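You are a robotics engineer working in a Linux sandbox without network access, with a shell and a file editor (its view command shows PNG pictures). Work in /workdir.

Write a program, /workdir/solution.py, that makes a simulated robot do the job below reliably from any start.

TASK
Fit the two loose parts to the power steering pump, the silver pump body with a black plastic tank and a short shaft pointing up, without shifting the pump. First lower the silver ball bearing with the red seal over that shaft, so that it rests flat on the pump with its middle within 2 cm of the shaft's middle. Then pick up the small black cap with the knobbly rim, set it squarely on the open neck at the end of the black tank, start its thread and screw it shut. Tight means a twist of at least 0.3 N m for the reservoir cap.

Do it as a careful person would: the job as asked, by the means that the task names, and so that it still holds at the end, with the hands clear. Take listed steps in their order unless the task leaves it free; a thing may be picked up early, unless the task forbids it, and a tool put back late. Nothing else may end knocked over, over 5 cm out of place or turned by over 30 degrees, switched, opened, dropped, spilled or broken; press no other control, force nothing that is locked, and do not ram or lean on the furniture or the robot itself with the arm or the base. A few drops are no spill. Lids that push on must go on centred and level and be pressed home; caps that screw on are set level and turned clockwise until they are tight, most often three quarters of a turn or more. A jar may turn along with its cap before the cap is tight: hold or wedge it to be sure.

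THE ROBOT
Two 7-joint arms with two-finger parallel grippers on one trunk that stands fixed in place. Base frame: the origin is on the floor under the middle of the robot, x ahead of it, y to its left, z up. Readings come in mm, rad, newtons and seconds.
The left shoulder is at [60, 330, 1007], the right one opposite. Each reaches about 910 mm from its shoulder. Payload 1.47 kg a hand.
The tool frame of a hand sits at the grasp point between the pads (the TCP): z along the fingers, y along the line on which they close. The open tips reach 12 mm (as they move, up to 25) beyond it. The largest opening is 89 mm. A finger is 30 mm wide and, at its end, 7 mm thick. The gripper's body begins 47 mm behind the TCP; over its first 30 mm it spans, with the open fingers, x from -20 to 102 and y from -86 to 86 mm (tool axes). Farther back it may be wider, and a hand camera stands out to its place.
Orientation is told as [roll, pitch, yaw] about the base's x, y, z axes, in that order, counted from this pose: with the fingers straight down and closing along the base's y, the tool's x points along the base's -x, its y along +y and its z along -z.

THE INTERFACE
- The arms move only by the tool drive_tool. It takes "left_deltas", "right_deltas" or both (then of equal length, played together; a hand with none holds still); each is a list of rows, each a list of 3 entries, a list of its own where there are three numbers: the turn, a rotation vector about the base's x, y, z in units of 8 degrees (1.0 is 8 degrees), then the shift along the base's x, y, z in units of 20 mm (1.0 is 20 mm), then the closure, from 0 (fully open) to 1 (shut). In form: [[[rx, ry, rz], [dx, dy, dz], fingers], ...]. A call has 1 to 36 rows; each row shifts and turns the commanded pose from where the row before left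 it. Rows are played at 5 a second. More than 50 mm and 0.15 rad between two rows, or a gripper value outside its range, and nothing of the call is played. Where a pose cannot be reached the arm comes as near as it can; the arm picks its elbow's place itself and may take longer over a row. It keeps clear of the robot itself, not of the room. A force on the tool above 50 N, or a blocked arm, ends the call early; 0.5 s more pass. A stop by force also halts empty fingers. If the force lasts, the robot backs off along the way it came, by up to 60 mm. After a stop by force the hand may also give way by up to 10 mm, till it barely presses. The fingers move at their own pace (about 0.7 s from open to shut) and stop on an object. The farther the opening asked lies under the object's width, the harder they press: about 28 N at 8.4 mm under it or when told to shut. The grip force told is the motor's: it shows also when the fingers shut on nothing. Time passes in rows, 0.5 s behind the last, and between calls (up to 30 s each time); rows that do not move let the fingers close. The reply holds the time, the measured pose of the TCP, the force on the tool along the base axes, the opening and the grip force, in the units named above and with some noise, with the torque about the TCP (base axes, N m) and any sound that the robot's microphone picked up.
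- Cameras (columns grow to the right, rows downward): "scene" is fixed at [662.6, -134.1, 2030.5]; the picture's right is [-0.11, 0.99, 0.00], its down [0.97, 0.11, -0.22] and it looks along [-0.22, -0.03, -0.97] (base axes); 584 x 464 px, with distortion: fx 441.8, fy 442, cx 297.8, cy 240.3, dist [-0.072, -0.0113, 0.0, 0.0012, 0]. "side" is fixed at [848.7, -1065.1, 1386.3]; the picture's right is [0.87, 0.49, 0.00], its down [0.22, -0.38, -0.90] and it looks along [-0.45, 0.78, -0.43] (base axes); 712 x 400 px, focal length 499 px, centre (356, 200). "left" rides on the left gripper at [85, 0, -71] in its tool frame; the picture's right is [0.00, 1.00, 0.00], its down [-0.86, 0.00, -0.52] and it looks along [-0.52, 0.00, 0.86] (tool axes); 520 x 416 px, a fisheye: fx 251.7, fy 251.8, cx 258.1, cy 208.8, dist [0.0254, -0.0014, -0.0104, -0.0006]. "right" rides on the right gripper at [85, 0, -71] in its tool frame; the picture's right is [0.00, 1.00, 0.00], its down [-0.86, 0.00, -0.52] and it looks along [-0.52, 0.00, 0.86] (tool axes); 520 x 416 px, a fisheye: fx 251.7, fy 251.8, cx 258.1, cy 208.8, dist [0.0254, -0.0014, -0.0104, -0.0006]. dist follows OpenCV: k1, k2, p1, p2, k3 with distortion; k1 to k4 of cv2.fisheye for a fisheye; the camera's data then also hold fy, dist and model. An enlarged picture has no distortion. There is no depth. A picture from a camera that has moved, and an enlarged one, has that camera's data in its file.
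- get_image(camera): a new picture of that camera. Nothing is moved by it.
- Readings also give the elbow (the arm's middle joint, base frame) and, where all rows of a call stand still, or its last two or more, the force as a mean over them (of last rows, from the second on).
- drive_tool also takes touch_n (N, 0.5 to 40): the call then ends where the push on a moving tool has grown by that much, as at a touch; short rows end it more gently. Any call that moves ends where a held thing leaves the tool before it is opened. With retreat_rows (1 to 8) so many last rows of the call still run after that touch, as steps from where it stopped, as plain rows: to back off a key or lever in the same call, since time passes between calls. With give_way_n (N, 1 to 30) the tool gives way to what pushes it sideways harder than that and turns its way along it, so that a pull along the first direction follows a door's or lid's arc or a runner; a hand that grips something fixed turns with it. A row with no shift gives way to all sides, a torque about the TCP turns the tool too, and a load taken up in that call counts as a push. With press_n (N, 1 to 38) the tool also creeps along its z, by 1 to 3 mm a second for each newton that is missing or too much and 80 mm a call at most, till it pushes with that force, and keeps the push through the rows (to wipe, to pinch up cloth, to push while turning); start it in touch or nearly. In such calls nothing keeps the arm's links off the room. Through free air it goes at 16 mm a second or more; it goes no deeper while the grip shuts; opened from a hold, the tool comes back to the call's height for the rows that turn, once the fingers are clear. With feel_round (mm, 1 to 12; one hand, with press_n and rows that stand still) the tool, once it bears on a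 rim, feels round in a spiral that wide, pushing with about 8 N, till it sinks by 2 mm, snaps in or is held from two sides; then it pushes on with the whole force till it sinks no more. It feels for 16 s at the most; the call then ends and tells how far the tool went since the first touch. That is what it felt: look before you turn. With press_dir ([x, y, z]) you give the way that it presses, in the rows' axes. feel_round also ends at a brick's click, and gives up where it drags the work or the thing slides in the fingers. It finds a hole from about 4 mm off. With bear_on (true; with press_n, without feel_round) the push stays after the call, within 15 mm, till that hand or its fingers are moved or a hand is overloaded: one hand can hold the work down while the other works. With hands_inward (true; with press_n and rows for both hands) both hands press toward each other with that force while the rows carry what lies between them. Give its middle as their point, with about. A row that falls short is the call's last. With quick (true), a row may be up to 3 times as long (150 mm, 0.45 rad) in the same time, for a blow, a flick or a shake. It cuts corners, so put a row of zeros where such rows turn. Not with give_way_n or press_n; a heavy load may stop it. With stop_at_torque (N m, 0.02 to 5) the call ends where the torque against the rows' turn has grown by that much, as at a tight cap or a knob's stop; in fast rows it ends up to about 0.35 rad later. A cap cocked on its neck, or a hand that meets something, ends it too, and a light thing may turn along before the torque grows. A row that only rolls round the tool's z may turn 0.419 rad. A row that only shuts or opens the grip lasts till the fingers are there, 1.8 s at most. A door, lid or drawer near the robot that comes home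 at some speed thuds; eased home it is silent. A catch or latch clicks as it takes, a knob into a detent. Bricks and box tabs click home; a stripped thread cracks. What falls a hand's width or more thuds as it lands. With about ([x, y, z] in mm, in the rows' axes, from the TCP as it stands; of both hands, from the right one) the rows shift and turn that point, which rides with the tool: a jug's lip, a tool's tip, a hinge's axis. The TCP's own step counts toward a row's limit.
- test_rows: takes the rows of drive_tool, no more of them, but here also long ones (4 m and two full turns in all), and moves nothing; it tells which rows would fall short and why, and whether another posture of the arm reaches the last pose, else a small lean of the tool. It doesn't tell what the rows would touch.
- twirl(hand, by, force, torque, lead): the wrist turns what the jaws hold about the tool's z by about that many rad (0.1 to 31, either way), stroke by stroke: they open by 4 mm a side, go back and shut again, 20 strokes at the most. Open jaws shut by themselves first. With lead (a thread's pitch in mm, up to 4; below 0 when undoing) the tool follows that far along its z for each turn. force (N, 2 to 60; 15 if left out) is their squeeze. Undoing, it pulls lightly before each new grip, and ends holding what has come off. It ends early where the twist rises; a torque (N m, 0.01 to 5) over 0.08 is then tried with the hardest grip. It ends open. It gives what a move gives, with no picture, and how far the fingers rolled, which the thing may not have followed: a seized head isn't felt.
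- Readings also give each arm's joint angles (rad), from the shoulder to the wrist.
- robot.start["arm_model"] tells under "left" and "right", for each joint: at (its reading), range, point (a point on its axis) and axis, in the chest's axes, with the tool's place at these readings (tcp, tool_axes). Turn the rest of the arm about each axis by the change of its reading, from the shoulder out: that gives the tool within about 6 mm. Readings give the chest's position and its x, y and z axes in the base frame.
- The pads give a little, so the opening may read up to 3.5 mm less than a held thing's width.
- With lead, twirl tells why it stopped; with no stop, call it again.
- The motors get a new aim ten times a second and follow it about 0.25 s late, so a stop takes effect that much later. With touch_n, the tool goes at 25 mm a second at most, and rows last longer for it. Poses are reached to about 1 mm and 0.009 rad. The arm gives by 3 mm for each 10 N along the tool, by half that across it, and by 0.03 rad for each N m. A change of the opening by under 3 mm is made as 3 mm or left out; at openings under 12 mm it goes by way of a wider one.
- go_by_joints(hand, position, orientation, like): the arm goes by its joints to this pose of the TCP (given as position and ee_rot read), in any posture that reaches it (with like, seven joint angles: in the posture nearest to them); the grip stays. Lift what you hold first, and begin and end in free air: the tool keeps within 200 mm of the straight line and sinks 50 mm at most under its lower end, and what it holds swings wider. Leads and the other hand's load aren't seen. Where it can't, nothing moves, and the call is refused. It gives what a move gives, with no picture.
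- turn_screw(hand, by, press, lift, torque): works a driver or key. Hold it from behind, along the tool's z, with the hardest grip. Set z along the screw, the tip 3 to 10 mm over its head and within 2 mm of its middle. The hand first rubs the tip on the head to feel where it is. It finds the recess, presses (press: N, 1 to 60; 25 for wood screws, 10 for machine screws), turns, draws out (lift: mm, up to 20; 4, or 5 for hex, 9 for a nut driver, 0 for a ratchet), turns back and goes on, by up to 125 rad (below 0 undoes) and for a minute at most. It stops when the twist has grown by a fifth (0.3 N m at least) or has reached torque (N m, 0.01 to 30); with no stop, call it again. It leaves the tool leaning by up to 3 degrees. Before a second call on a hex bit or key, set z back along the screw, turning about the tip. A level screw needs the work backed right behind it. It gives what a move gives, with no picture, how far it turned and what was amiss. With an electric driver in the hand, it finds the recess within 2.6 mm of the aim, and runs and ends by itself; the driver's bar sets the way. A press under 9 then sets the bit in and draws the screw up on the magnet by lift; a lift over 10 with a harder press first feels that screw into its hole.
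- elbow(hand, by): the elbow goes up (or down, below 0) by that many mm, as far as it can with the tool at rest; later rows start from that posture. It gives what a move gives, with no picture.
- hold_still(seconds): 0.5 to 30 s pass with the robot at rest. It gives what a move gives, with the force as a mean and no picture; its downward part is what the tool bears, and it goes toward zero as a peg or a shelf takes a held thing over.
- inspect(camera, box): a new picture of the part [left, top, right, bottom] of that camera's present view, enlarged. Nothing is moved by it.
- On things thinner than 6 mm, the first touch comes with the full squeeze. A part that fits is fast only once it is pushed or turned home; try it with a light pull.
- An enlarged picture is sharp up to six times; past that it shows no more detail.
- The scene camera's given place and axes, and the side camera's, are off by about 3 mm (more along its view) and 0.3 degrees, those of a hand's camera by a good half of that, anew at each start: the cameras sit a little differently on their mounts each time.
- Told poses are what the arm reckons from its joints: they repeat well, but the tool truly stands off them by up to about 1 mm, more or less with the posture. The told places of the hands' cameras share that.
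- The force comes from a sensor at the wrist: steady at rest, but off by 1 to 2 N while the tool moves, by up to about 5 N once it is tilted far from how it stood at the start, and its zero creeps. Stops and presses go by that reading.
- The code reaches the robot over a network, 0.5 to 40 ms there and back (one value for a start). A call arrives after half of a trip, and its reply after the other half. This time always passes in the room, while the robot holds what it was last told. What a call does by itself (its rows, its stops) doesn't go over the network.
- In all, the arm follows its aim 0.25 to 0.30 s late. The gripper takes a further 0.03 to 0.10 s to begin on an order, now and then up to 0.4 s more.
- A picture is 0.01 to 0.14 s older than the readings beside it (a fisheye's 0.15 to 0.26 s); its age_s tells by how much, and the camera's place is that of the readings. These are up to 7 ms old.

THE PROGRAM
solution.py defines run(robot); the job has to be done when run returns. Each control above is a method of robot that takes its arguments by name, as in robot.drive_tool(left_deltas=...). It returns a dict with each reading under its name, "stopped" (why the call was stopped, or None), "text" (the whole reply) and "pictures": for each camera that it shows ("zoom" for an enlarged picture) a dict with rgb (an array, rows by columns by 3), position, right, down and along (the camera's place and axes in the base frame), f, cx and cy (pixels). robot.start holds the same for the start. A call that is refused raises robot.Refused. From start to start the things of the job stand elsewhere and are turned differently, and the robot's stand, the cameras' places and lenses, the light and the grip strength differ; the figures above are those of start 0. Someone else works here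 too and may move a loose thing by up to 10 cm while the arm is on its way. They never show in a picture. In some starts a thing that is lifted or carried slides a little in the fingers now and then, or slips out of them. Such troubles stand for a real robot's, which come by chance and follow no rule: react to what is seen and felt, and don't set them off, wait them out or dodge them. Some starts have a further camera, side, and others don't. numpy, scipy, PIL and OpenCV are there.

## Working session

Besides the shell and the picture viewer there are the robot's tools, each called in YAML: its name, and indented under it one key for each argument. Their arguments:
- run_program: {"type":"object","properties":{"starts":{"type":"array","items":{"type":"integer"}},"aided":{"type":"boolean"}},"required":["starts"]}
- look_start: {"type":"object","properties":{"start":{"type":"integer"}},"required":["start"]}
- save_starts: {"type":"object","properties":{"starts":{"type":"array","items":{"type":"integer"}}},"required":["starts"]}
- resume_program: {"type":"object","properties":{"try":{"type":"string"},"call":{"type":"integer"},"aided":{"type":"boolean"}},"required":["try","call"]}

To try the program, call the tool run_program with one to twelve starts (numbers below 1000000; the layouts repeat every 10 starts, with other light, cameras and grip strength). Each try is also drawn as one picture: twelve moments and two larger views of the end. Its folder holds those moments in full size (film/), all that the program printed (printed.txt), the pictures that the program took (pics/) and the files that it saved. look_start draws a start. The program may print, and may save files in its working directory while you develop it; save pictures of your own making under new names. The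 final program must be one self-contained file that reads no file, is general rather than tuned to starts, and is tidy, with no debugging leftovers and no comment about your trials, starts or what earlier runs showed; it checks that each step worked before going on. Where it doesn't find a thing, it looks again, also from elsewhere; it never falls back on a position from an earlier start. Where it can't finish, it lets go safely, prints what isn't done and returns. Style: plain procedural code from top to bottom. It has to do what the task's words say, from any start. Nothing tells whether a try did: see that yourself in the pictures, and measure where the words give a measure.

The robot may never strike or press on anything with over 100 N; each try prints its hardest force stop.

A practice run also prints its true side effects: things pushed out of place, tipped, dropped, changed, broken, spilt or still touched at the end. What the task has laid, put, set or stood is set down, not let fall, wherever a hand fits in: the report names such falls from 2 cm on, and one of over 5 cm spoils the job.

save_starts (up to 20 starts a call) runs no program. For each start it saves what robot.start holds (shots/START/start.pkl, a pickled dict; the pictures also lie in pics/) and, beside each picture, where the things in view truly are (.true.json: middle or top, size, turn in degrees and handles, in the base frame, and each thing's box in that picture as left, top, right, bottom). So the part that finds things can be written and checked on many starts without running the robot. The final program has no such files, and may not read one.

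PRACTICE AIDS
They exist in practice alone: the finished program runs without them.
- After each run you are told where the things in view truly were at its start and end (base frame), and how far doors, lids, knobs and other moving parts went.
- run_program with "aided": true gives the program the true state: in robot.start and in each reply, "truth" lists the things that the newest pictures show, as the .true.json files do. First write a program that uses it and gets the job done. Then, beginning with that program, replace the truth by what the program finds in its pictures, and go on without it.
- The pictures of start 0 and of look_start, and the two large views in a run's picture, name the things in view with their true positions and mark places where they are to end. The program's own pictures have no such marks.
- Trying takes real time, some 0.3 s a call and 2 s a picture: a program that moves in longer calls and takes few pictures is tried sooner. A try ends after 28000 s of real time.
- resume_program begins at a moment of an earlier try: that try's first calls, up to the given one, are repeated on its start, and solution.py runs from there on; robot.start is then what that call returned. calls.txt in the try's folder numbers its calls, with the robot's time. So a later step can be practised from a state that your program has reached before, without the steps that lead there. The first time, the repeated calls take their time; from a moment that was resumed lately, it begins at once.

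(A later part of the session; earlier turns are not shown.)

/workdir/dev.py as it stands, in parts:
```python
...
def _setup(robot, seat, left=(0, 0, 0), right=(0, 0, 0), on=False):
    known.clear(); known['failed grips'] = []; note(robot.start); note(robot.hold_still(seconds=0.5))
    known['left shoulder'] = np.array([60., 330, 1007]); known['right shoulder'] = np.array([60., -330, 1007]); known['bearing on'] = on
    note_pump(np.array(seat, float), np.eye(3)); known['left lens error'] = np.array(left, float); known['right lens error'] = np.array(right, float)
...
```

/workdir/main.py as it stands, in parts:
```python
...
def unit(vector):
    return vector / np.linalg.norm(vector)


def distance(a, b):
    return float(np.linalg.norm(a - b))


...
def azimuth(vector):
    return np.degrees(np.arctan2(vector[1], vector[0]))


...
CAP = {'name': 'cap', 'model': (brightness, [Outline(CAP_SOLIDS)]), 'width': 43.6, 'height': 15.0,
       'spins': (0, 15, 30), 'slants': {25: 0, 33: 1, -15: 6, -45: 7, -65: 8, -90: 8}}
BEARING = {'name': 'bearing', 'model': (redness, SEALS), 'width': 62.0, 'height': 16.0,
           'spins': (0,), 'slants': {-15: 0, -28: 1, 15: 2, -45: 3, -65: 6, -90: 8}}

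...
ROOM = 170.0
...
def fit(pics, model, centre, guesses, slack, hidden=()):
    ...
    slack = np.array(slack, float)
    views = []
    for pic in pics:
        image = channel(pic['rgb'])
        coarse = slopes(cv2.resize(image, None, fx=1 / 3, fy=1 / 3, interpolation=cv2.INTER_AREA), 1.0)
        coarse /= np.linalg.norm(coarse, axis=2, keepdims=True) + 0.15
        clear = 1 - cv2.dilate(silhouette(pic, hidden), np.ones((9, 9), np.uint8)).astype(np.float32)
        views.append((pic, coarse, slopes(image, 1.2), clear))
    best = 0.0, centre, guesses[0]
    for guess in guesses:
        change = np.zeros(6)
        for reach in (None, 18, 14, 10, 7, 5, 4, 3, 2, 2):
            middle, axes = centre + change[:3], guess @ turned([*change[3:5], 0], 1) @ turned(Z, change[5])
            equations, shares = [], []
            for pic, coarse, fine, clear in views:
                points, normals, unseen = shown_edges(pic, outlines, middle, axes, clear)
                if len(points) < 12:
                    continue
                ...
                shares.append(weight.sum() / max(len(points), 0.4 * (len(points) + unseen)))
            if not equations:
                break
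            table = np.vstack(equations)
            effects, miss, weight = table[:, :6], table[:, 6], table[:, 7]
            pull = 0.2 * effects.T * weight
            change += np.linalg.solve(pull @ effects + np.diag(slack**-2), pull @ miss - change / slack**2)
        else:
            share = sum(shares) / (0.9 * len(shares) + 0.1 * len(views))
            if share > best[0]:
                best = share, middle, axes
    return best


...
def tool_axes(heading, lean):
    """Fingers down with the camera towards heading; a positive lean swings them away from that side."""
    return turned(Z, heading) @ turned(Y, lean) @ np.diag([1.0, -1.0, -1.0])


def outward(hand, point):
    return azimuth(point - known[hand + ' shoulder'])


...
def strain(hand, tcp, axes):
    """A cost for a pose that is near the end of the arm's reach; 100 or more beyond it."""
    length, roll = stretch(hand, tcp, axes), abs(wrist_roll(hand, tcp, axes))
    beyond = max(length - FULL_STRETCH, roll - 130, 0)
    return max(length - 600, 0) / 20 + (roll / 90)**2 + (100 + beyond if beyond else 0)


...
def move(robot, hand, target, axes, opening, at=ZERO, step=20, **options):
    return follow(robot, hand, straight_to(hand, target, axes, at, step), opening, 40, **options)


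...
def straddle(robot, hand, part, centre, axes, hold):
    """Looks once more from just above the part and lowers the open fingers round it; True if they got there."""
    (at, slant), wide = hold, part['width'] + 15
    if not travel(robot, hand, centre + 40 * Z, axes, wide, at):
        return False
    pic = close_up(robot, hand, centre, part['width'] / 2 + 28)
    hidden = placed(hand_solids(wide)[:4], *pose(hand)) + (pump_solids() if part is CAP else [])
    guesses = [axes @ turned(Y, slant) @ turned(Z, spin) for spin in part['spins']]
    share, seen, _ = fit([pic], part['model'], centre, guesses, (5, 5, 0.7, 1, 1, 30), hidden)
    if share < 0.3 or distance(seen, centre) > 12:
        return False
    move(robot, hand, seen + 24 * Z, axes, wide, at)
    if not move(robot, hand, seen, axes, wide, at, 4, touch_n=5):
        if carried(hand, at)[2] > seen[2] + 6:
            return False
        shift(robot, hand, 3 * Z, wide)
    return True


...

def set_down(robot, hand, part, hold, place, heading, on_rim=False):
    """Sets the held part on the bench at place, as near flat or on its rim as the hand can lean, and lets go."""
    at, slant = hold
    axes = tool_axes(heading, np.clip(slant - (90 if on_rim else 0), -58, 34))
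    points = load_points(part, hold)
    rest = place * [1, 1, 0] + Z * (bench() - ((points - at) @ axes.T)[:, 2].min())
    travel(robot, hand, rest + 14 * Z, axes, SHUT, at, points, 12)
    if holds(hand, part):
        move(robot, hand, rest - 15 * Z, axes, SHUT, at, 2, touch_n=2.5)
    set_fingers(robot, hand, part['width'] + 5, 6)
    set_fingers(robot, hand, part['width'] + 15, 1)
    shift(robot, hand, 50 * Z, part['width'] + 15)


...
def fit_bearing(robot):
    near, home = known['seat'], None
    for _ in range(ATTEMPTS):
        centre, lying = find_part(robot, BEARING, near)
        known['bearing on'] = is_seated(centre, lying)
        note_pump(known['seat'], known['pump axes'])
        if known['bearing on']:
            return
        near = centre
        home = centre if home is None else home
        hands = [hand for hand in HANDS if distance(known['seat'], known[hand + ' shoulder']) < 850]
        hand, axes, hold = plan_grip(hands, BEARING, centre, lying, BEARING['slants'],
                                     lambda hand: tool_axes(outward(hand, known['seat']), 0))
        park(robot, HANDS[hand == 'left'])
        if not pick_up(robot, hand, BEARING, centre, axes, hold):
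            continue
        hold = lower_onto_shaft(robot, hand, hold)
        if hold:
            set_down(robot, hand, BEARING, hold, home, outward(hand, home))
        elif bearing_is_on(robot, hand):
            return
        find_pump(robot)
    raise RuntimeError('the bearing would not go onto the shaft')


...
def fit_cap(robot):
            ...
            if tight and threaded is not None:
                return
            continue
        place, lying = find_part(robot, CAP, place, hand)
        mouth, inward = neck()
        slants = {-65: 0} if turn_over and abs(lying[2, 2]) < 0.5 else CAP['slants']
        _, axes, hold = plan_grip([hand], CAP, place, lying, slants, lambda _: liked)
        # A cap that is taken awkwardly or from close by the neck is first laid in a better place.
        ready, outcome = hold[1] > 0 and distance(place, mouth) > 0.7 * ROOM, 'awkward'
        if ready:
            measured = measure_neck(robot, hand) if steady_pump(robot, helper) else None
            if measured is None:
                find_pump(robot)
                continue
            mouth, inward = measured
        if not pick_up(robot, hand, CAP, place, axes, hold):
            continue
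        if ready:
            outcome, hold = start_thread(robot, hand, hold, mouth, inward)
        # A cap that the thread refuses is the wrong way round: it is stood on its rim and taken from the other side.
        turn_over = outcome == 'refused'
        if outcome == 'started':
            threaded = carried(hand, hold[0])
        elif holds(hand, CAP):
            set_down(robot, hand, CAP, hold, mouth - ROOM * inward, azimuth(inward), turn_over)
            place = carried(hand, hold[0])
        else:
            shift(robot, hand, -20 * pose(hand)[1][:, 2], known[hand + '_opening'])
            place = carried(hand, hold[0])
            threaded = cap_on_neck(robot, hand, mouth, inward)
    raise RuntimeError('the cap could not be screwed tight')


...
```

```bash
cd /workdir; python summ.py 050; for d in runs/050_*; do echo $d; grep "measure_hold ->" $d/log.txt | sed 's/.*-> //' | tr '\n' ' '; echo; done
```

```text
050_start20 FP#0 Pb-15#22 DROP thud !bearing_is_on FP#35 Pb15#49 DROP !bearing_is_on FP#62 Pb-15#75 DROP !bearing_is_on FP#88 Pb-90#120 !pick_up Pb-90#150 !pick_up Pb-90#180 !pick_up Pb-90#210 !pick_up Pb-90#240 !pick_up Pb-90#270 !pick_up Pb-90#300 !pick_up Pb-90#330 !pick_up Pb-90#360 !pick_up Pb-90#390 !pick_up Pb-90#420 !pick_up Pb-90#450 !pick_up Pb-90#480 !pick_up Pb-90#510 !pick_up Pb-90#540 !pick_up Pb-90#570 !pick_up Pb-90#600 !pick_up | low [0.0, 0.02, 0.02] Stop
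050_start21 FP#0 Pb-15#23 !pick_up Pb-15#32 DROP !bearing_is_on FP#45 Pb-15#58 DROP Pc25#88 DROP slipped Pc25#107 SD#114 DROP Pc25#133 DROP slipped Pc25#153 SD#160 Pc25#180 refused SD#209 Pc-65#229 SD#236 Pc25#256 started tw28:0.69 | low [0.0, 0.01, 0.03] Done
050_start24 FP#0 Pb-15#23 DROP !bearing_is_on FP#36 Pb-15#49 DROP thud !bearing_is_on FP#62 Pb-15#75 DROP !bearing_is_on FP#88 | low [0.0, 0.03, 0.03] Stop
runs/050_start20
([-2.7 -0.  16.1], -16.74) ([ 2.3  0.  16.2], 14.99) ([-2.6  0.  16. ], -15.83) 
runs/050_start21
([-3.2 -0.  16.3], -16.18) ([-3.   0.  16.2], -16.53) ([ 4.9  0.  21.1], 24.91) ([ 4.7  0.  21. ], 24.91) ([ 4.4  0.  21.3], 25.68) 
runs/050_start24
([-3.  -0.  16.3], -16.81) ([-3.1 -0.  16.4], -16.81) ([-3.3 -0.  16.4], -16.66) 
```

```bash
cd /workdir && sed -n '/#88 find_pump/,/#180 pick_up/p' runs/050_start20/log.txt | grep -v parked | sed -E 's/\["stopped in row ([0-9]+).*/stop \1/' | cut -c1-180; echo; sed -n '/#88 find_pump/,$p' runs/050_start24/log.txt | grep -v parked | cut -c1-180
```

```text
 149s #88 find_pump
   fit27 0.46 fit_tank [ 675.1 -122.7  939.6] moved [  4.4   1.9 -21.9] [0.0, 0.0, 1.0] 0.1s
   fit28 0.82 measure_shaft [ 674.3 -122.9  939.1] moved [-0.7 -0.2 -0.5] [-0.0, 0.0, 1.0] 0.2s
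 163s #96 find_part bearing [ 603.4 -288.1  866. ]
    spot_bearing -> ([831.  144.  867.1])
   166s #98 examine left bearing [831.  144.  867.1]
     fit29 0.06 examineB [842.7 157.8 852.2] moved [ 11.7  13.8 -14.9] [-0.0, -0.0, -1.0] 0.1s
     fit30 0.13 examineB [835.1 163.4 898.2] moved [ 4.1 19.4 15.1] [0.98, -0.17, -0.06] 2.7s
    spot_bearing -> ([ 651.  -174.   867.1])
   189s #111 examine right bearing [ 651.  -174.   867.1]
     fit31 0.11 examineB [ 655.3 -175.2  879.2] moved [ 4.3 -1.2 12.2] [-0.0, 0.0, -1.0] 0.1s
     fit32 0.65 examineB [ 645.1 -188.4  892.1] moved [ -5.9 -14.4   9.1] [-0.36, -0.85, -0.38] 2.5s
    examine -> ([ 645.1 -188.4  892.1], [-0.36, -0.85, -0.38])
  find_part -> ([ 645.1 -188.4  892.1], [-0.36, -0.85, -0.38])
 TRUE {'centre': [649.0, -178.0, 891.0], 'size': [62.0, 62.0, 16.0], 'yaw': 144.0, 'tilt': 118, 'foot_top_z': [851.0, 932.0]}
  plan_grip -> (right, [0.15, 0.35, -0.92], ([-8.5  0.   4.6], -90))
 199s #120 pick_up right bearing [ 645.1 -188.4  892.1] [0.15, 0.35, -0.92] ([-8.5  0.   4.6], -90)
   fit33 0.06 straddleB [ 646.9 -183.1  892.3] moved [1.8 5.3 0.2] [0.36, 0.86, 0.37] 0.2s
  pick_up -> False
 208s #123 find_part bearing [ 645.1 -188.4  892.1]
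    spot_bearing -> ([831.  144.  867.1])
   219s #127 examine left bearing [831.  144.  867.1]
     fit34 0.06 examineB [842.4 157.9 848.5] moved [ 11.4  13.9 -18.6] [-0.0, 0.0, -1.0] 0.1s
     fit35 0.13 examineB [838.4 162.5 892.9] moved [ 7.4 18.5  9.9] [0.98, -0.15, -0.08] 3.1s
    spot_bearing -> ([ 648.  -180.   867.1])
   247s #141 examine right bearing [ 648.  -180.   867.1]
     fit36 0.09 examineB [ 646.4 -172.4  866.8] moved [-1.6  7.6 -0.3] [-0.0, 0.0, -1.0] 0.1s
     fit37 0.64 examineB [ 645.5 -188.2  891.5] moved [-2.5 -8.2  8.5] [-0.35, -0.83, -0.44] 2.8s
    examine -> ([ 645.5 -188.2  891.5], [-0.35, -0.83, -0.44])
  find_part -> ([ 645.5 -188.2  891.5], [-0.35, -0.83, -0.44])
 TRUE {'centre': [649.0, -178.0, 891.0], 'size': [62.0, 62.0, 16.0], 'yaw': 144.0, 'tilt': 118, 'foot_top_z': [851.0, 932.0]}
  plan_grip -> (right, [0.17, 0.4, -0.9], ([-8.5  0.   4.6], -90))
 256s #150 pick_up right bearing [ 645.5 -188.2  891.5] [0.17, 0.4, -0.9] ([-8.5  0.   4.6], -90)
   fit38 0.03 straddleB [ 642.7 -196.4  891.6] moved [-2.8 -8.2  0. ] [-0.35, -0.83, -0.43] 0.1s
  pick_up -> False
 263s #153 find_part bearing [ 645.5 -188.2  891.5]
    spot_bearing -> ([831.  144.  867.1])
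   269s #157 examine left bearing [831.  144.  867.1]
     fit39 0.07 examineB [842.8 158.1 852.8] moved [ 11.8  14.1 -14.3] [-0.0, -0.0, -1.0] 0.1s
     fit40 0.13 examineB [838.6 161.9 892.3] moved [ 7.6 17.9  9.2] [0.98, -0.16, -0.09] 3.8s
    spot_bearing -> ([ 648.  -180.   867.1])
   293s #171 examine right bearing [ 648.  -180.   867.1]
     fit41 0.09 examineB [ 640.1 -190.9  873.7] moved [ -7.9 -10.9   6.7] [0.0, 0.0, -1.0] 0.2s
     fit42 0.64 examineB [ 645.4 -188.3  891.8] moved [-2.6 -8.3  8.8] [-0.35, -0.83, -0.44] 2.9s
    examine -> ([ 645.4 -188.3  891.8], [-0.35, -0.83, -0.44])
  find_part -> ([ 645.4 -188.3  891.8], [-0.35, -0.83, -0.44])
 TRUE {'centre': [649.0, -178.0, 891.0], 'size': [62.0, 62.0, 16.0], 'yaw': 144.0, 'tilt': 118, 'foot_top_z': [851.0, 932.0]}
  plan_grip -> (right, [0.17, 0.4, -0.9], ([-8.5  0.   4.6], -90))
 302s #180 pick_up right bearing [ 645.4 -188.3  891.8] [0.17, 0.4, -0.9] ([-8.5  0.   4.6], -90)

 150s #88 find_pump
   fit27 0.49 fit_tank [674.2 -73.3 938. ] moved [  0.5   6.  -28. ] [0.0, 0.0, 1.0] 0.1s
   fit28 0.86 measure_shaft [673.8 -72.7 938. ] moved [-0.4  0.6  0. ] [0.0, 0.0, 1.0] 0.2s
 163s #96 find_part bearing [ 674.5 -208.2  866.3]
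    spot_bearing -> ()
    spot_bearing -> ()
    spot_bearing -> ()
    spot_bearing -> ()
    spot_bearing -> ([ 828. -465.  866.])
   192s #113 examine right bearing [ 828. -465.  866.]
     fit29 0.03 examineB [ 820.5 -464.3  861.4] moved [-7.5  0.7 -4.5] [-0.0, 0.0, -1.0] 0.1s
     fit30 0.58 examineB [ 814.2 -455.2  890.1] moved [-13.8   9.8   8.1] [-0.9, -0.43, 0.0] 2.9s
    examine -> ([ 814.2 -455.2  890.1], [-0.9, -0.43, 0.0])
  find_part -> ([ 814.2 -455.2  890.1], [-0.9, -0.43, 0.0])
 TRUE {'centre': [815.0, -455.0, 891.0], 'size': [62.0, 62.0, 16.0], 'yaw': -65.0, 'tilt': 90, 'foot_top_z': [848.0, 934.0]}
 lens [-1.   1.1  0.3] [-1.6 -0.1 -0.1] qmax [0.3 0.7 0.4 2.1 0.6 1.6 1.8] [2.3 0.8 2.7 2.3 0.9 1.7 2. ]
```

```bash
cd /workdir && python - <<'E'
import cv2, numpy as np
d='runs/050_start20/'
a=cv2.imread(d+'fit32.jpg'); b=cv2.imread(d+'fit33.jpg'); c=cv2.imread('runs/050_start24/fit30.jpg')
cv2.imwrite('v/a.png', cv2.resize(np.vstack([np.hstack([a,b]),np.hstack([c,np.zeros_like(b)])]),None,fx=0.85,fy=0.85))
E
```

```text
(no output)
```

View /workdir/v/a.png

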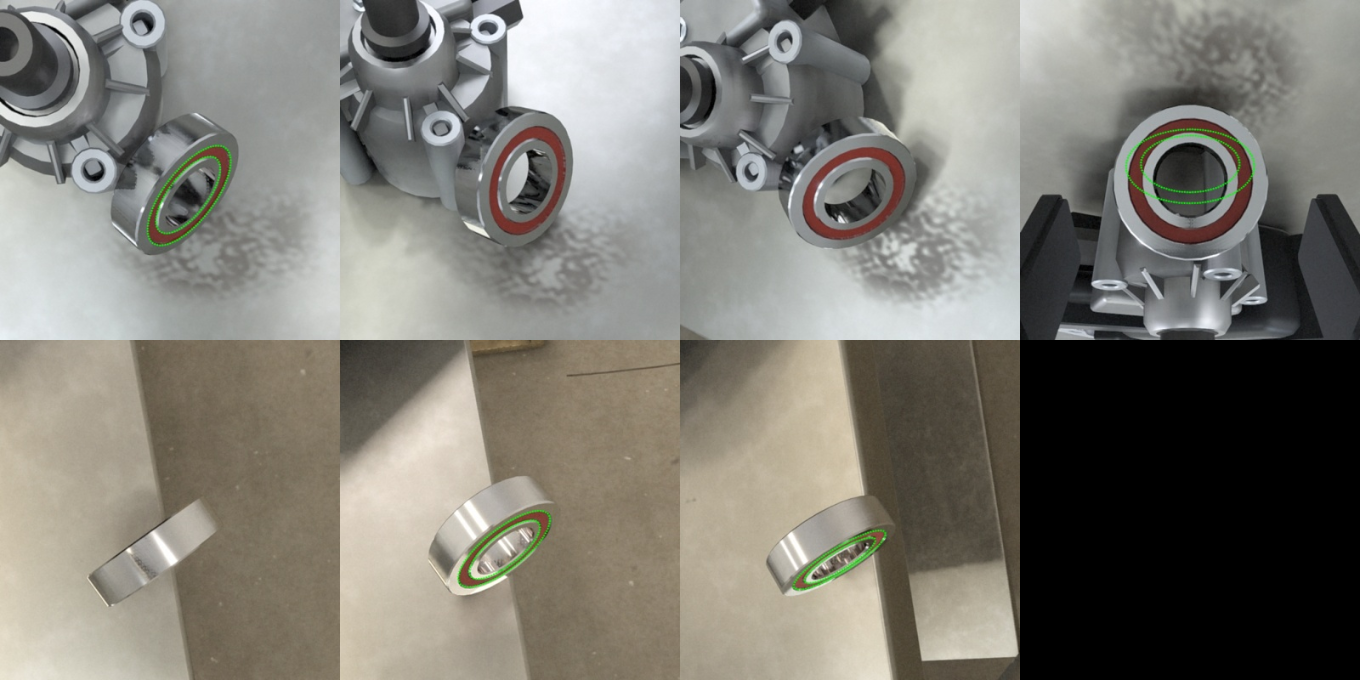

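```bash
cd /workdir && python - <<'E'
s=open('main.py').read()
s=s.replace('''    best = 0.0, centre, guesses[0]
''','''    most, best = 0.0, (0.0, centre, guesses[0])
''')
s=s.replace('''            share = sum(shares) / (0.9 * len(shares) + 0.1 * len(views))
            if share > best[0]:
                best = share, middle, axes
''','''            if sum(shares) > most:
                most, best = sum(shares), (np.mean(shares), middle, axes)
''')
s=s.replace("'slants': {25: 0, 33: 1, -15: 6, -45: 7, -65: 8, -90: 8}}","'slants': {25: 0, 33: 1, -15: 6, -45: 7, -65: 8, -90: 8, 65: 12}}")
s=s.replace("'slants': {-15: 0, -28: 1, 15: 2, -45: 3, -65: 6, -90: 8}}","'slants': {-15: 0, -28: 1, 15: 2, -45: 3, -65: 6, -90: 8, 65: 12}}")
s=s.replace('''def set_down(robot, hand, part, hold, place, heading, on_rim=False):''','''def set_down(robot, hand, part, hold, place, headings, on_rim=False):''')
s=s.replace('''    axes = tool_axes(heading, np.clip(slant - (90 if on_rim else 0), -58, 34))
''','''    options = [tool_axes(heading, np.clip(slant - (90 if on_rim else 0), -58, 34)) for heading in headings]
    axes = min(options, key=lambda axes: strain(hand, place - axes @ at, axes))
''')
s=s.replace("set_down(robot, hand, BEARING, hold, home, outward(hand, home))","set_down(robot, hand, BEARING, hold, home, outward(hand, home) + np.arange(-120, 121, 30))")
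s=s.replace("set_down(robot, hand, CAP, hold, mouth - ROOM * inward, azimuth(inward), turn_over)","set_down(robot, hand, CAP, hold, mouth - ROOM * inward, [azimuth(inward)], turn_over)")
s=s.replace("ready, outcome = hold[1] > 0 and distance","ready, outcome = 0 < hold[1] < 45 and distance")
open('main.py','w').write(s)
E
cat > e4.py <<'E'

ATTEMPTS = 4
def _run(robot):
    _setup(robot, SEAT, LL, RL)
    try: fit_bearing(robot); print('bearing on')
    except RuntimeError as e: print(e)
E
tail -1 runs/050_start20/log.txt; (cat main.py dev.py e4.py; echo "SEAT=[674.3,-122.9,939.1]; LL,RL=$(tail -1 runs/050_start20/log.txt | sed -E 's/ lens (\[[^]]*\]) (\[[^]]*\]).*/\1|\2/; s/\[ +/[/g; s/ +\]/]/g; s/ +/,/g; s/\|/,/')") > solution.py; tail -1 solution.py
```

```text
 lens [-0.2 -1.2 -1.5] [-0.4  0.5  2.5] qmax [2.2 1.  2.7 2.1 1.3 1.7 1.7] [2.6 0.8 2.8 2.7 0.7 1.7 2.1]
SEAT=[674.3,-122.9,939.1]; LL,RL=[-0.2,-1.2,-1.5],[-0.4,0.5,2.5]
```

resume_program:
  try: "050_start20"
  call: 96
  aided: true

```text
start 20: the program ran to its end; ended at 237 s after 48 calls; force stops 0; side effects: none; picture: runs/051_start20/film.png
truly, at the start (base frame, mm): sealed ball bearing middle [754.0, -443.0, 868.0], turned -167.0 degrees; power steering pump middle [696.0, -56.0, 900.0], turned 0.0 degrees; reservoir cap middle [620.0, 220.0, 867.0], turned -90.0 degrees
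truly, at the end (base frame, mm): sealed ball bearing middle [674.0, -122.0, 948.0], turned -176.0 degrees; power steering pump middle [696.0, -56.0, 900.0], turned 0.0 degrees; pump shaft middle [674.0, -122.0, 953.0], turned to -0.0 degrees (shut 0.0, open 360.0); bare steel backing plate middle [835.0, 0.0, 865.0], turned -90.0 degrees; reservoir cap middle [620.0, 220.0, 867.0], turned -90.0 degrees; intake tube middle [1016.0, -332.0, 911.0], turned -90.0 degrees
truly, parts that move: pump shaft turns from 0 (shut) to 360 (open) degrees: 0 at the start, 0 to 0 on the way, -0 at the end
bearing on
```

```bash
cd /workdir; grep -v parked runs/051_*/log.txt | sed -E 's/\["stopped in row ([0-9]+).*/stop \1/' | cut -c1-170 | head -70
```

```text
 164s #1 find_part bearing [ 674.3 -122.9  939.1]
    spot_bearing -> ([831.  144.  867.1])
   167s #3 examine left bearing [831.  144.  867.1]
     fit01 0.07 examineB [842.6 157.8 853.1] moved [ 11.6  13.8 -14. ] [-0.0, -0.0, -1.0] 0.3s
     fit02 0.09 examineB [833.7 159.6 878.2] moved [ 2.7 15.6 -4.9] [-0.3, -0.21, -0.93] 3.5s
    spot_bearing -> ([ 642.  -186.   867.1])
   192s #17 examine right bearing [ 642.  -186.   867.1]
     fit03 0.10 examineB [ 646.3 -172.8  861.1] moved [ 4.3 13.2 -6. ] [-0.0, -0.0, -1.0] 0.2s
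     fit04 0.54 examineB [ 649.3 -178.3  891.8] moved [7.3 7.7 8.7] [0.34, 0.82, -0.47] 4.6s
    examine -> ([ 649.3 -178.3  891.8], [0.34, 0.82, -0.47])
  find_part -> ([ 649.3 -178.3  891.8], [0.34, 0.82, -0.47])
 TRUE {'centre': [649.0, -178.0, 891.0], 'size': [62.0, 62.0, 16.0], 'yaw': 144.0, 'tilt': 118, 'foot_top_z': [851.0, 932.0]}
  plan_grip -> (right, [0.28, 0.68, -0.68], ([ 3.2  0.  16.8], 15))
 201s #26 pick_up right bearing [ 649.3 -178.3  891.8] [0.28, 0.68, -0.68] ([ 3.2  0.  16.8], 15)
   fit05 0.62 straddleB [ 649.1 -178.6  891.6] moved [-0.3 -0.3 -0.2] [0.34, 0.82, -0.46] 0.1s
   . 31 right {'touch_n': 5} [643.8, -191.8, 900.7] F [0.0, 0.0, -0.3] T [0.03, -0.01, -0.01] op 76.8 []
  pick_up -> True
 216s #33 lower_onto_shaft right ([ 3.2  0.  16.8], 15)
     fit06 0.66 measure_holdB [ 649.4 -179.1  913.2] moved [-0.2 -0.1 -0.3] [0.35, 0.81, -0.47] 0.1s
    measure_hold -> ([ 2.9 -0.  16.8], 15.26)
     fit07 0.73 measure_holdB [ 674.3 -123.   986.4] moved [ 0.1 -0.2  0.1] [0.0, 0.01, -1.0] 0.2s
    measure_hold -> ([ 2.6 -0.  16.8], 15.21)
   . 40 right {'touch_n': 4} [673.0, -120.9, 966.1] F [-0.1, -0.1, -1.7] T [0.02, -0.01, 0.02] op 62.0 stop 11
 228s #42 bearing_is_on right
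   fit08 0.61 bearing_is_onB [ 675.  -121.8  947.1] moved [0.7 1.1 0. ] [0.04, 0.01, -1.0] 0.1s
   fit09 0.51 measure_shaft+ [ 674.6 -122.9  939.5] moved [0.3 0.  0.4] [0.0, 0.0, 1.0] 0.1s
   fit10 0.79 measure_shaftE [ 674.6 -122.9  939.5] moved [0.3 0.  0.4] [0.0, 0.0, 1.0] 0.1s
  bearing_is_on -> True
 lens [-0.2 -1.2 -1.5] [-0.4  0.5  2.5] qmax [0.7 0.9 0.6 2.1 0.3 1.7 0.4] [3.1 1.1 2.1 2.7 1.  1.7 1.4]
```

```bash
cd /workdir && (cat main.py dev.py e4.py; echo "SEAT=[673.8,-72.7,938.]; LL,RL=[-1,1.1,0.3],[-1.6,-0.1,-0.1]") > solution.py
```

```text
(no output)
```

resume_program:
  try: "050_start24"
  call: 96
  aided: true

```text
start 24: the program ran to its end; ended at 373 s after 123 calls; force stops 0; side effects: bearing was dropped, not set down; picture: runs/052_start24/film.png
truly, at the start (base frame, mm): sealed ball bearing middle [711.0, -177.0, 868.0], turned 26.0 degrees; power steering pump middle [696.0, -6.0, 900.0], turned 0.0 degrees; reservoir cap middle [620.0, 270.0, 867.0], turned -90.0 degrees; pump shaft middle [674.0, -73.0, 953.0], turned to 0.0 degrees (shut 0.0, open 360.0)
truly, at the end (base frame, mm): sealed ball bearing middle [815.0, -455.0, 891.0], turned -65.0 degrees; power steering pump middle [696.0, -6.0, 900.0], turned 0.0 degrees; intake tube middle [1016.0, -282.0, 911.0], turned -90.0 degrees; cone air filter middle [1129.0, -287.0, 931.0], turned -90.0 degrees; pump shaft middle [674.0, -72.0, 953.0], turned to -0.0 degrees (shut 0.0, open 360.0); reservoir cap middle [620.0, 270.0, 867.0], turned -90.0 degrees
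truly, parts that move: pump shaft turns from 0 (shut) to 360 (open) degrees: 0 at the start, 0 to 0 on the way, -0 at the end
the bearing would not go onto the shaft
```

```bash
cd /workdir; grep -v -E "parked|spot_" runs/052_*/log.txt | sed -E 's/\["stopped in row ([0-9]+).*/stop \1/' | cut -c1-170 | head -60
```

```text
 164s #1 find_part bearing [673.8 -72.7 938. ]
   195s #18 examine right bearing [ 828. -465.  866.]
     fit01 0.03 examineB [ 824.4 -460.3  861.9] moved [-3.6  4.7 -4.1] [-0.0, -0.0, -1.0] 0.2s
     fit02 0.59 examineB [ 814.4 -455.5  890. ] moved [-13.6   9.5   8. ] [-0.9, -0.43, 0.0] 3.5s
    examine -> ([ 814.4 -455.5  890. ], [-0.9, -0.43, 0.0])
  find_part -> ([ 814.4 -455.5  890. ], [-0.9, -0.43, 0.0])
 TRUE {'centre': [815.0, -455.0, 891.0], 'size': [62.0, 62.0, 16.0], 'yaw': -65.0, 'tilt': 90, 'foot_top_z': [848.0, 934.0]}
  plan_grip -> (right, [0.38, 0.18, -0.91], ([12.1  0.  11.3], 65))
 205s #27 pick_up right bearing [ 814.4 -455.5  890. ] [0.38, 0.18, -0.91] ([12.1  0.  11.3], 65)
   fit03 0.00 straddleB [ 814.4 -455.5  890. ] moved [0. 0. 0.] [0.9, 0.43, -0.0] 0.1s
  pick_up -> False
 212s #30 find_part bearing [ 814.4 -455.5  890. ]
   248s #49 examine right bearing [ 828. -465.  866.]
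     fit04 0.04 examineB [ 825.2 -460.7  864.4] moved [-2.8  4.3 -1.6] [0.0, -0.0, -1.0] 0.3s
     fit05 0.58 examineB [ 814.5 -455.5  889.6] moved [-13.5   9.5   7.6] [-0.9, -0.43, 0.0] 4.5s
    examine -> ([ 814.5 -455.5  889.6], [-0.9, -0.43, 0.0])
  find_part -> ([ 814.5 -455.5  889.6], [-0.9, -0.43, 0.0])
 TRUE {'centre': [815.0, -455.0, 891.0], 'size': [62.0, 62.0, 16.0], 'yaw': -65.0, 'tilt': 90, 'foot_top_z': [848.0, 934.0]}
  plan_grip -> (right, [0.38, 0.18, -0.91], ([12.1  0.  11.3], 65))
 259s #58 pick_up right bearing [ 814.5 -455.5  889.6] [0.38, 0.18, -0.91] ([12.1  0.  11.3], 65)
   fit06 0.00 straddleB [ 814.5 -455.5  889.6] moved [0. 0. 0.] [0.9, 0.43, -0.0] 0.1s
  pick_up -> False
 267s #61 find_part bearing [ 814.5 -455.5  889.6]
   302s #80 examine right bearing [ 828. -465.  866.]
     fit07 0.03 examineB [ 820.3 -463.3  866.1] moved [-7.7  1.7  0.1] [0.0, -0.0, -1.0] 0.2s
     fit08 0.63 examineB [ 814.4 -455.3  890.2] moved [-13.6   9.7   8.2] [-0.9, -0.43, 0.0] 3.0s
    examine -> ([ 814.4 -455.3  890.2], [-0.9, -0.43, 0.0])
  find_part -> ([ 814.4 -455.3  890.2], [-0.9, -0.43, 0.0])
 TRUE {'centre': [815.0, -455.0, 891.0], 'size': [62.0, 62.0, 16.0], 'yaw': -65.0, 'tilt': 90, 'foot_top_z': [848.0, 934.0]}
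  plan_grip -> (right, [0.38, 0.18, -0.91], ([12.1  0.  11.3], 65))
 312s #89 pick_up right bearing [ 814.4 -455.3  890.2] [0.38, 0.18, -0.91] ([12.1  0.  11.3], 65)
   fit09 0.00 straddleB [ 814.4 -455.3  890.2] moved [0. 0. 0.] [0.9, 0.43, -0.0] 0.1s
  pick_up -> False
 319s #92 find_part bearing [ 814.4 -455.3  890.2]
   355s #111 examine right bearing [ 828. -465.  866.]
     fit10 0.03 examineB [ 822.5 -462.5  859.8] moved [-5.5  2.5 -6.2] [0.0, -0.0, -1.0] 0.2s
     fit11 0.62 examineB [ 814.3 -455.3  890.3] moved [-13.7   9.7   8.3] [-0.9, -0.43, 0.0] 3.6s
    examine -> ([ 814.3 -455.3  890.3], [-0.9, -0.43, 0.0])
  find_part -> ([ 814.3 -455.3  890.3], [-0.9, -0.43, 0.0])
 TRUE {'centre': [815.0, -455.0, 891.0], 'size': [62.0, 62.0, 16.0], 'yaw': -65.0, 'tilt': 90, 'foot_top_z': [848.0, 934.0]}
  plan_grip -> (right, [0.38, 0.18, -0.91], ([12.1  0.  11.3], 65))
 365s #120 pick_up right bearing [ 814.3 -455.3  890.3] [0.38, 0.18, -0.91] ([12.1  0.  11.3], 65)
   fit12 0.00 straddleB [ 814.3 -455.3  890.3] moved [0. 0. 0.] [0.9, 0.43, -0.0] 0.1s
  pick_up -> False
 lens [-1.   1.1  0.3] [-1.6 -0.1 -0.1] qmax [0.3 0.7 0.1 2.1 0.1 1.6 0.1] [0.7 0.9 0.6 2.1 0.4 1.7 0.7]
```

```bash
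cd /workdir && python - <<'E'
s=open('main.py').read()
s=s.replace('''    if share < 0.3 or distance(seen, centre) > 12:
        return False
    move(robot, hand, seen + 24 * Z''','''    seal_edge_on = part is BEARING and abs(guesses[0][:, 2] @ unit(pic['position'] - centre)) < 0.3
    if seal_edge_on:
        seen = centre
    elif share < 0.3 or distance(seen, centre) > 12:
        return False
    move(robot, hand, seen + 24 * Z''')
open('main.py','w').write(s)
E
(cat main.py dev.py e4.py; echo "ATTEMPTS=3; SEAT=[673.8,-72.7,938.]; LL,RL=[-1,1.1,0.3],[-1.6,-0.1,-0.1]") > solution.py
```

```text
(no output)
```

resume_program:
  try: "050_start24"
  call: 96
  aided: true

```text
start 24: the program ran to its end; ended at 287 s after 82 calls; force stops 0; side effects: bearing was dropped, not set down; picture: runs/053_start24/film.png
truly, at the start (base frame, mm): sealed ball bearing middle [711.0, -177.0, 868.0], turned 26.0 degrees; power steering pump middle [696.0, -6.0, 900.0], turned 0.0 degrees; reservoir cap middle [620.0, 270.0, 867.0], turned -90.0 degrees; pump shaft middle [674.0, -73.0, 953.0], turned to 0.0 degrees (shut 0.0, open 360.0)
truly, at the end (base frame, mm): sealed ball bearing middle [674.0, -72.0, 948.0], turned 69.0 degrees; power steering pump middle [696.0, -6.0, 900.0], turned 0.0 degrees; pump shaft middle [674.0, -72.0, 953.0], turned to -0.0 degrees (shut 0.0, open 360.0); bare steel backing plate middle [835.0, 50.0, 865.0], turned -90.0 degrees; reservoir cap middle [620.0, 270.0, 867.0], turned -90.0 degrees; intake tube middle [1016.0, -282.0, 911.0], turned -90.0 degrees
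truly, parts that move: pump shaft turns from 0 (shut) to 360 (open) degrees: 0 at the start, 0 to 0 on the way, -0 at the end
bearing on
```

```bash
cd /workdir; grep -v -E "parked|spot_|examine|TRUE" runs/053_*/log.txt | sed -E 's/\["stopped in row ([0-9]+).*/stop \1/' | cut -c1-170 | head -50
```

```text
 164s #1 find_part bearing [673.8 -72.7 938. ]
  find_part -> ([ 814.4 -455.1  890.4], [-0.9, -0.44, -0.0])
  plan_grip -> (right, [0.38, 0.18, -0.91], ([12.1  0.  11.3], 65))
 204s #27 pick_up right bearing [ 814.4 -455.1  890.4] [0.38, 0.18, -0.91] ([12.1  0.  11.3], 65)
   fit03 0.00 straddleB [ 814.4 -455.1  890.4] moved [0. 0. 0.] [0.9, 0.44, 0.0] 0.1s
   . 32 right {'touch_n': 5} [800.2, -461.2, 895.8] F [0.4, 0.4, 0.6] T [-0.08, 0.08, 0.0] op 76.8 []
  pick_up -> True
 217s #34 lower_onto_shaft right ([12.1  0.  11.3], 65)
     fit04 0.52 measure_holdB [ 814.7 -455.2  910.7] moved [ 0.   0.2 -1.9] [0.9, 0.43, -0.01] 0.2s
     fit05 0.00 measure_holdB [ 814.7 -455.5  912.6] moved [0. 0. 0.] [0.84, 0.41, -0.34] 0.1s
     fit06 0.20 measure_holdB [ 822.2 -452.2  924.8] moved [ 7.5  3.3 12.2] [0.89, 0.44, 0.15] 0.1s
     fit07 0.28 measure_holdB [ 831.1 -447.6  925.2] moved [16.4  7.8 12.6] [0.78, 0.38, -0.49] 0.1s
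     fit08 0.06 measure_holdB [ 830.  -448.5  915.2] moved [15.3  7.   2.6] [0.61, 0.32, 0.73] 0.1s
     fit09 0.05 measure_holdB [ 836.5 -448.3  928.4] moved [21.7  7.2 15.7] [0.66, 0.36, -0.65] 0.1s
     fit10 0.06 measure_holdB [ 812.2 -456.1  918.4] moved [-2.5 -0.6  5.7] [0.62, 0.41, 0.67] 0.1s
    measure_hold -> ([11.4 -0.  13. ], 64.66)
  lower_onto_shaft -> ([11.4 -0.  13. ], 64.66)
 218s #36 set_down right bearing ([11.4 -0.  13. ], 64.66) [ 814.4 -455.1  890.4] [..]
   . 38 right {'touch_n': 2.5} [815.1, -458.0, 893.4] F [1.0, -1.4, -0.3] T [-0.02, 0.09, -0.1] op 61.5 stop 12
 230s #41 find_pump
   . 42 right {} [813.9, -456.5, 968.5] F [1.1, -0.1, 0.4] T [0.03, 0.13, -0.08] op 77.1 ['right hand out of reach, approached as far as the arm can: row 2 (row 2: the ar
   fit11 0.49 fit_tank [674.5 -73.1 938. ] moved [  0.6   6.3 -28.6] [0.0, 0.0, 1.0] 0.1s
   fit12 0.86 measure_shaft [673.7 -72.2 938.2] moved [-0.8  0.8  0.2] [0.0, 0.0, 1.0] 0.1s
 245s #50 find_part bearing [ 814.4 -455.1  890.4]
  find_part -> ([ 816.3 -460.4  866.1], [-0.0, -0.0, -1.0])
  plan_grip -> (right, [0.44, 0.16, -0.88], ([-6.7  0.  17.4], -28))
 253s #55 pick_up right bearing [ 816.3 -460.4  866.1] [0.44, 0.16, -0.88] ([-6.7  0.  17.4], -28)
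   fit14 0.71 straddleB [ 816.3 -460.8  865.4] moved [-0.1 -0.3 -0.7] [-0.01, -0.0, -1.0] 0.1s
   . 60 right {'touch_n': 5} [814.5, -461.0, 883.9] F [0.3, 0.1, 0.7] T [-0.03, 0.09, 0.01] op 76.8 []
  pick_up -> True
 262s #62 lower_onto_shaft right ([-6.7  0.  17.4], -28)
     fit15 0.65 measure_holdB [ 815.6 -460.2  886.9] moved [-0.6  0.1 -0.6] [-0.04, -0.01, -1.0] 0.1s
    measure_hold -> ([-7.4 -0.  17.7], -30.33)
     fit16 0.65 measure_holdB [673.  -73.4 985.6] moved [-0.3  0.   0. ] [-0.02, 0.0, -1.0] 0.1s
    measure_hold -> ([-7.6 -0.  17.5], -31.13)
   . 69 right {'touch_n': 4} [671.9, -73.0, 972.3] F [0.5, 0.6, -1.3] T [-0.11, 0.14, -0.03] op 61.5 stop 9
     fit17 0.65 measure_holdB [673.8 -71.7 984.5] moved [0.1 0.5 0.2] [-0.0, 0.01, -1.0] 0.1s
    measure_hold -> ([-7.3 -0.  17.5], -31.40)
   . 74 right {'touch_n': 4} [670.5, -73.1, 964.2] F [0.4, 0.0, -0.7] T [-0.04, 0.14, 0.02] op 61.5 stop 11
 282s #76 bearing_is_on right
   fit18 0.78 bearing_is_onB [673.8 -72.  946.3] moved [0.  0.3 0.2] [0.03, 0.01, -1.0] 0.1s
   fit19 0.52 measure_shaft+ [673.5 -72.7 938.4] moved [-0.2 -0.4  0.2] [0.0, 0.0, 1.0] 0.1s
   fit20 0.76 measure_shaftE [673.5 -72.7 938.4] moved [-0.2 -0.4  0.2] [0.0, 0.0, 1.0] 0.1s
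  bearing_is_on -> True
 lens [-1.   1.1  0.3] [-1.6 -0.1 -0.1] qmax [0.3 0.7 0.1 2.1 0.1 1.6 0.1] [0.7 1.2 0.9 2.3 0.9 1.6 1.9]
```

```bash
cd /workdir && ls runs/053_start24 runs/053_start24/film | tr '\n' ' '; cat runs/053_start24/printed.txt; grep -E "DROP|thud|heard" runs/050_start24/log.txt runs/050_start20/log.txt runs/049_start24/log.txt runs/049_start28/log.txt | sed -E 's/F \[.*op/op/' | cut -c1-220
```

```text
runs/053_start24: calls.txt film film.png fit01.jpg fit02.jpg fit03.jpg fit04.jpg fit05.jpg fit06.jpg fit07.jpg fit08.jpg fit09.jpg fit10.jpg fit11.jpg fit12.jpg fit13.jpg fit14.jpg fit15.jpg fit16.jpg fit17.jpg fit18.jpg fit19.jpg fit20.jpg log.txt pics printed.txt solution.py  runs/053_start24/film: 00_163s.png 01_167s.png 02_177s.png 03_187s.png 04_197s.png 05_209s.png 06_236s.png 07_236s.png 08_248s.png 09_262s.png 10_276s.png 11_287s.png bearing on
runs/050_start24/log.txt:   DROP bearing 9 12
runs/050_start24/log.txt:   DROP bearing 6 11
runs/050_start24/log.txt:   . 59 right {} [673.0, -73.8, 1020.5] op 0.0 ['heard: thud']
runs/050_start24/log.txt:   DROP bearing 9 13
runs/050_start20/log.txt:   DROP bearing 14 19
runs/050_start20/log.txt:   . 32 right {} [671.6, -124.5, 1014.6] op 0.0 ['heard: thud']
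runs/050_start20/log.txt:   DROP bearing 6 11
runs/050_start20/log.txt:   DROP bearing 10 13
runs/049_start24/log.txt:   DROP bearing 8 11
runs/049_start24/log.txt:   DROP bearing 12 17
runs/049_start24/log.txt:   . 59 right {} [672.7, -73.2, 1018.8] op 0.0 ['heard: thud']
runs/049_start24/log.txt:   DROP bearing 18 22
runs/049_start24/log.txt:   DROP cap 15 14
runs/049_start24/log.txt:   DROP cap 5 6
runs/049_start24/log.txt:   DROP cap 15 14
runs/049_start28/log.txt:   DROP bearing 13 18
runs/049_start28/log.txt:   . 42 right {} [673.1, -74.6, 1014.1] op 0.0 ['heard: thud']
runs/049_start28/log.txt:   DROP bearing 9 12
runs/049_start28/log.txt:   . 68 right {} [671.1, -78.0, 1002.9] op 0.0 ['heard: thud']
runs/049_start28/log.txt:   DROP bearing 11 13
runs/049_start28/log.txt:   DROP cap 10 14
runs/049_start28/log.txt:   DROP cap 16 20
runs/049_start28/log.txt:   DROP cap 12 14
```

View /workdir/runs/053_start24/film.png

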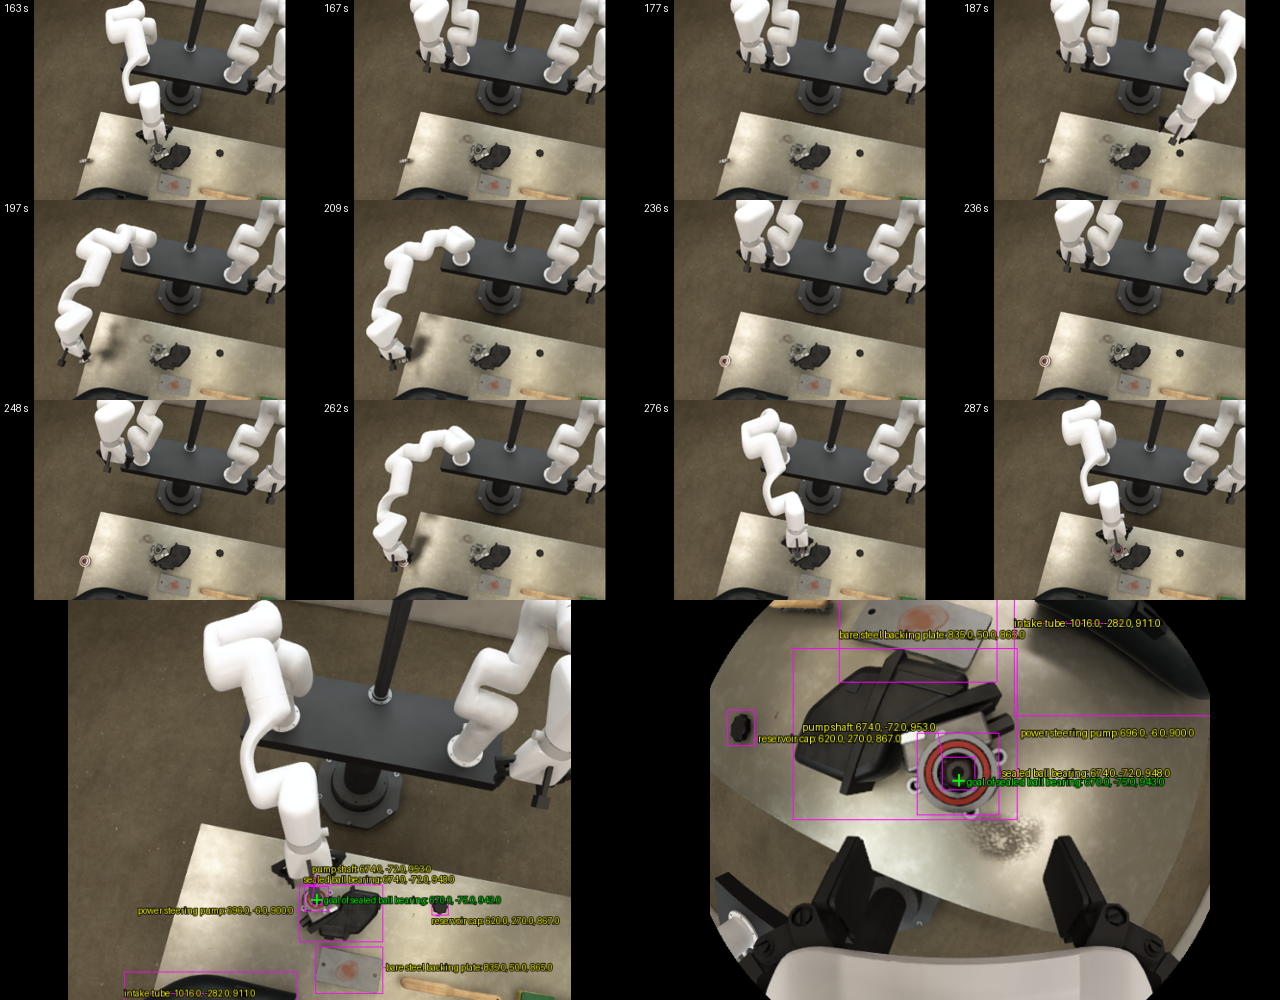

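resume_program:
  try: "050_start24"
  call: 95
  aided: true

```text
start 24: the program ran to its end; ended at 307 s after 90 calls; force stops 0; side effects: bearing on the floor; bearing was dropped, not set down; picture: runs/054_start24/film.png
truly, at the start (base frame, mm): sealed ball bearing middle [711.0, -177.0, 868.0], turned 26.0 degrees; power steering pump middle [696.0, -6.0, 900.0], turned 0.0 degrees; reservoir cap middle [620.0, 270.0, 867.0], turned -90.0 degrees; pump shaft middle [674.0, -73.0, 953.0], turned to 0.0 degrees (shut 0.0, open 360.0)
truly, at the end (base frame, mm): sealed ball bearing middle [865.0, -554.0, 8.0], turned -75.0 degrees; power steering pump middle [696.0, -6.0, 900.0], turned 0.0 degrees; reservoir cap middle [620.0, 270.0, 867.0], turned -90.0 degrees
truly, parts that move: pump shaft turns from 0 (shut) to 360 (open) degrees: 0 at the start, 0 to 0 on the way, -0 at the end; degreaser spray bottle trigger turns from 0 (shut) to 20 (open) degrees: -0 at the start, -0 to -0 on the way, -0 at the end
the bearing was not found
```

```bash
cd /workdir; grep -E "pick_up right|set_down|touch_n|bearing_is_on ->|find_part ->" runs/054_*/log.txt | sed -E 's/\["stopped in row ([0-9]+).*/stop \1/' | cut -c1-150 | head -30
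```

```text
  find_part -> ([ 814.3 -455.2  890.5], [-0.9, -0.43, -0.0])
 226s #45 pick_up right bearing [ 814.3 -455.2  890.5] [0.38, 0.18, -0.91] ([12.1  0.  11.3], 65)
   . 50 right {'touch_n': 5} [800.5, -461.1, 895.8] F [0.6, 0.4, 0.5] T [-0.07, 0.11, 0.0] op 76.8 []
 240s #54 set_down right bearing ([12.3 -0.  12.5], 64.30) [ 814.3 -455.2  890.5] [..]
   . 56 right {'touch_n': 2.5} [816.9, -452.9, 897.7] F [0.5, 0.0, 0.9] T [-0.07, 0.01, 0.0] op 61.5 stop 10
```

```bash
cd /workdir && cat >> solution.py <<'E'
_sd = set_down
def set_down(robot, hand, part, hold, place, headings, *a):
    place = np.array([711., -177, 868]); return _sd(robot, hand, part, hold, place, outward(hand, place) + np.arange(-120, 121, 30), *a)
E
```

```text
(no output)
```

resume_program:
  try: "050_start24"
  call: 94
  aided: true

```text
start 24: the program ran to its end; ended at 278 s after 76 calls; force stops 0; side effects: bearing was dropped, not set down; picture: runs/055_start24/film.png
truly, at the start (base frame, mm): sealed ball bearing middle [711.0, -177.0, 868.0], turned 26.0 degrees; power steering pump middle [696.0, -6.0, 900.0], turned 0.0 degrees; reservoir cap middle [620.0, 270.0, 867.0], turned -90.0 degrees; pump shaft middle [674.0, -73.0, 953.0], turned to 0.0 degrees (shut 0.0, open 360.0)
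truly, at the end (base frame, mm): sealed ball bearing middle [674.0, -72.0, 948.0], turned 66.0 degrees; power steering pump middle [696.0, -6.0, 900.0], turned 0.0 degrees; pump shaft middle [674.0, -72.0, 953.0], turned to 0.9 degrees (shut 0.0, open 360.0); bare steel backing plate middle [835.0, 50.0, 865.0], turned -90.0 degrees; reservoir cap middle [620.0, 270.0, 867.0], turned -90.0 degrees; intake tube middle [1016.0, -282.0, 911.0], turned -90.0 degrees
truly, parts that move: pump shaft turns from 0 (shut) to 360 (open) degrees: 0 at the start, 0 to 0.9 on the way, 0.9 at the end
bearing on
```

```bash
cd /workdir; grep -E "pick_up right|set_down|touch_n|bearing_is_on ->|find_part ->|reach" runs/055_*/log.txt | sed -E 's/\["stopped in row ([0-9]+).*/stop \1/' | cut -c1-150 | head -30
```

```text
  find_part -> ([ 814.3 -455.1  890.4], [-0.9, -0.44, -0.0])
 205s #27 pick_up right bearing [ 814.3 -455.1  890.4] [0.38, 0.18, -0.91] ([12.1  0.  11.3], 65)
   . 32 right {'touch_n': 5} [799.6, -461.3, 894.5] F [0.6, 0.3, 0.3] T [-0.05, 0.1, 0.01] op 76.8 []
 218s #36 set_down right bearing ([13.5 -0.  11.6], 64.32) [ 711. -177.  868.] [..]
   . 38 right {'touch_n': 2.5} [717.5, -177.1, 949.4] F [-2.5, -1.7, 4.2] T [0.71, 0.28, 0.37] op 61.5 stop 3
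  find_part -> ([ 703.2 -169.   866.1], [-0.0, 0.0, -1.0])
 250s #54 pick_up right bearing [ 703.2 -169.   866.1] [0.11, 0.46, -0.88] ([-6.7  0.  17.4], -28)
   . 59 right {'touch_n': 5} [702.6, -171.1, 884.2] F [1.0, 0.0, 0.6] T [-0.05, 0.13, 0.08] op 76.8 []
   . 68 right {'touch_n': 4} [673.6, -75.1, 965.0] F [0.2, 0.1, -1.2] T [-0.05, 0.02, 0.02] op 61.5 stop 11
  bearing_is_on -> True
```

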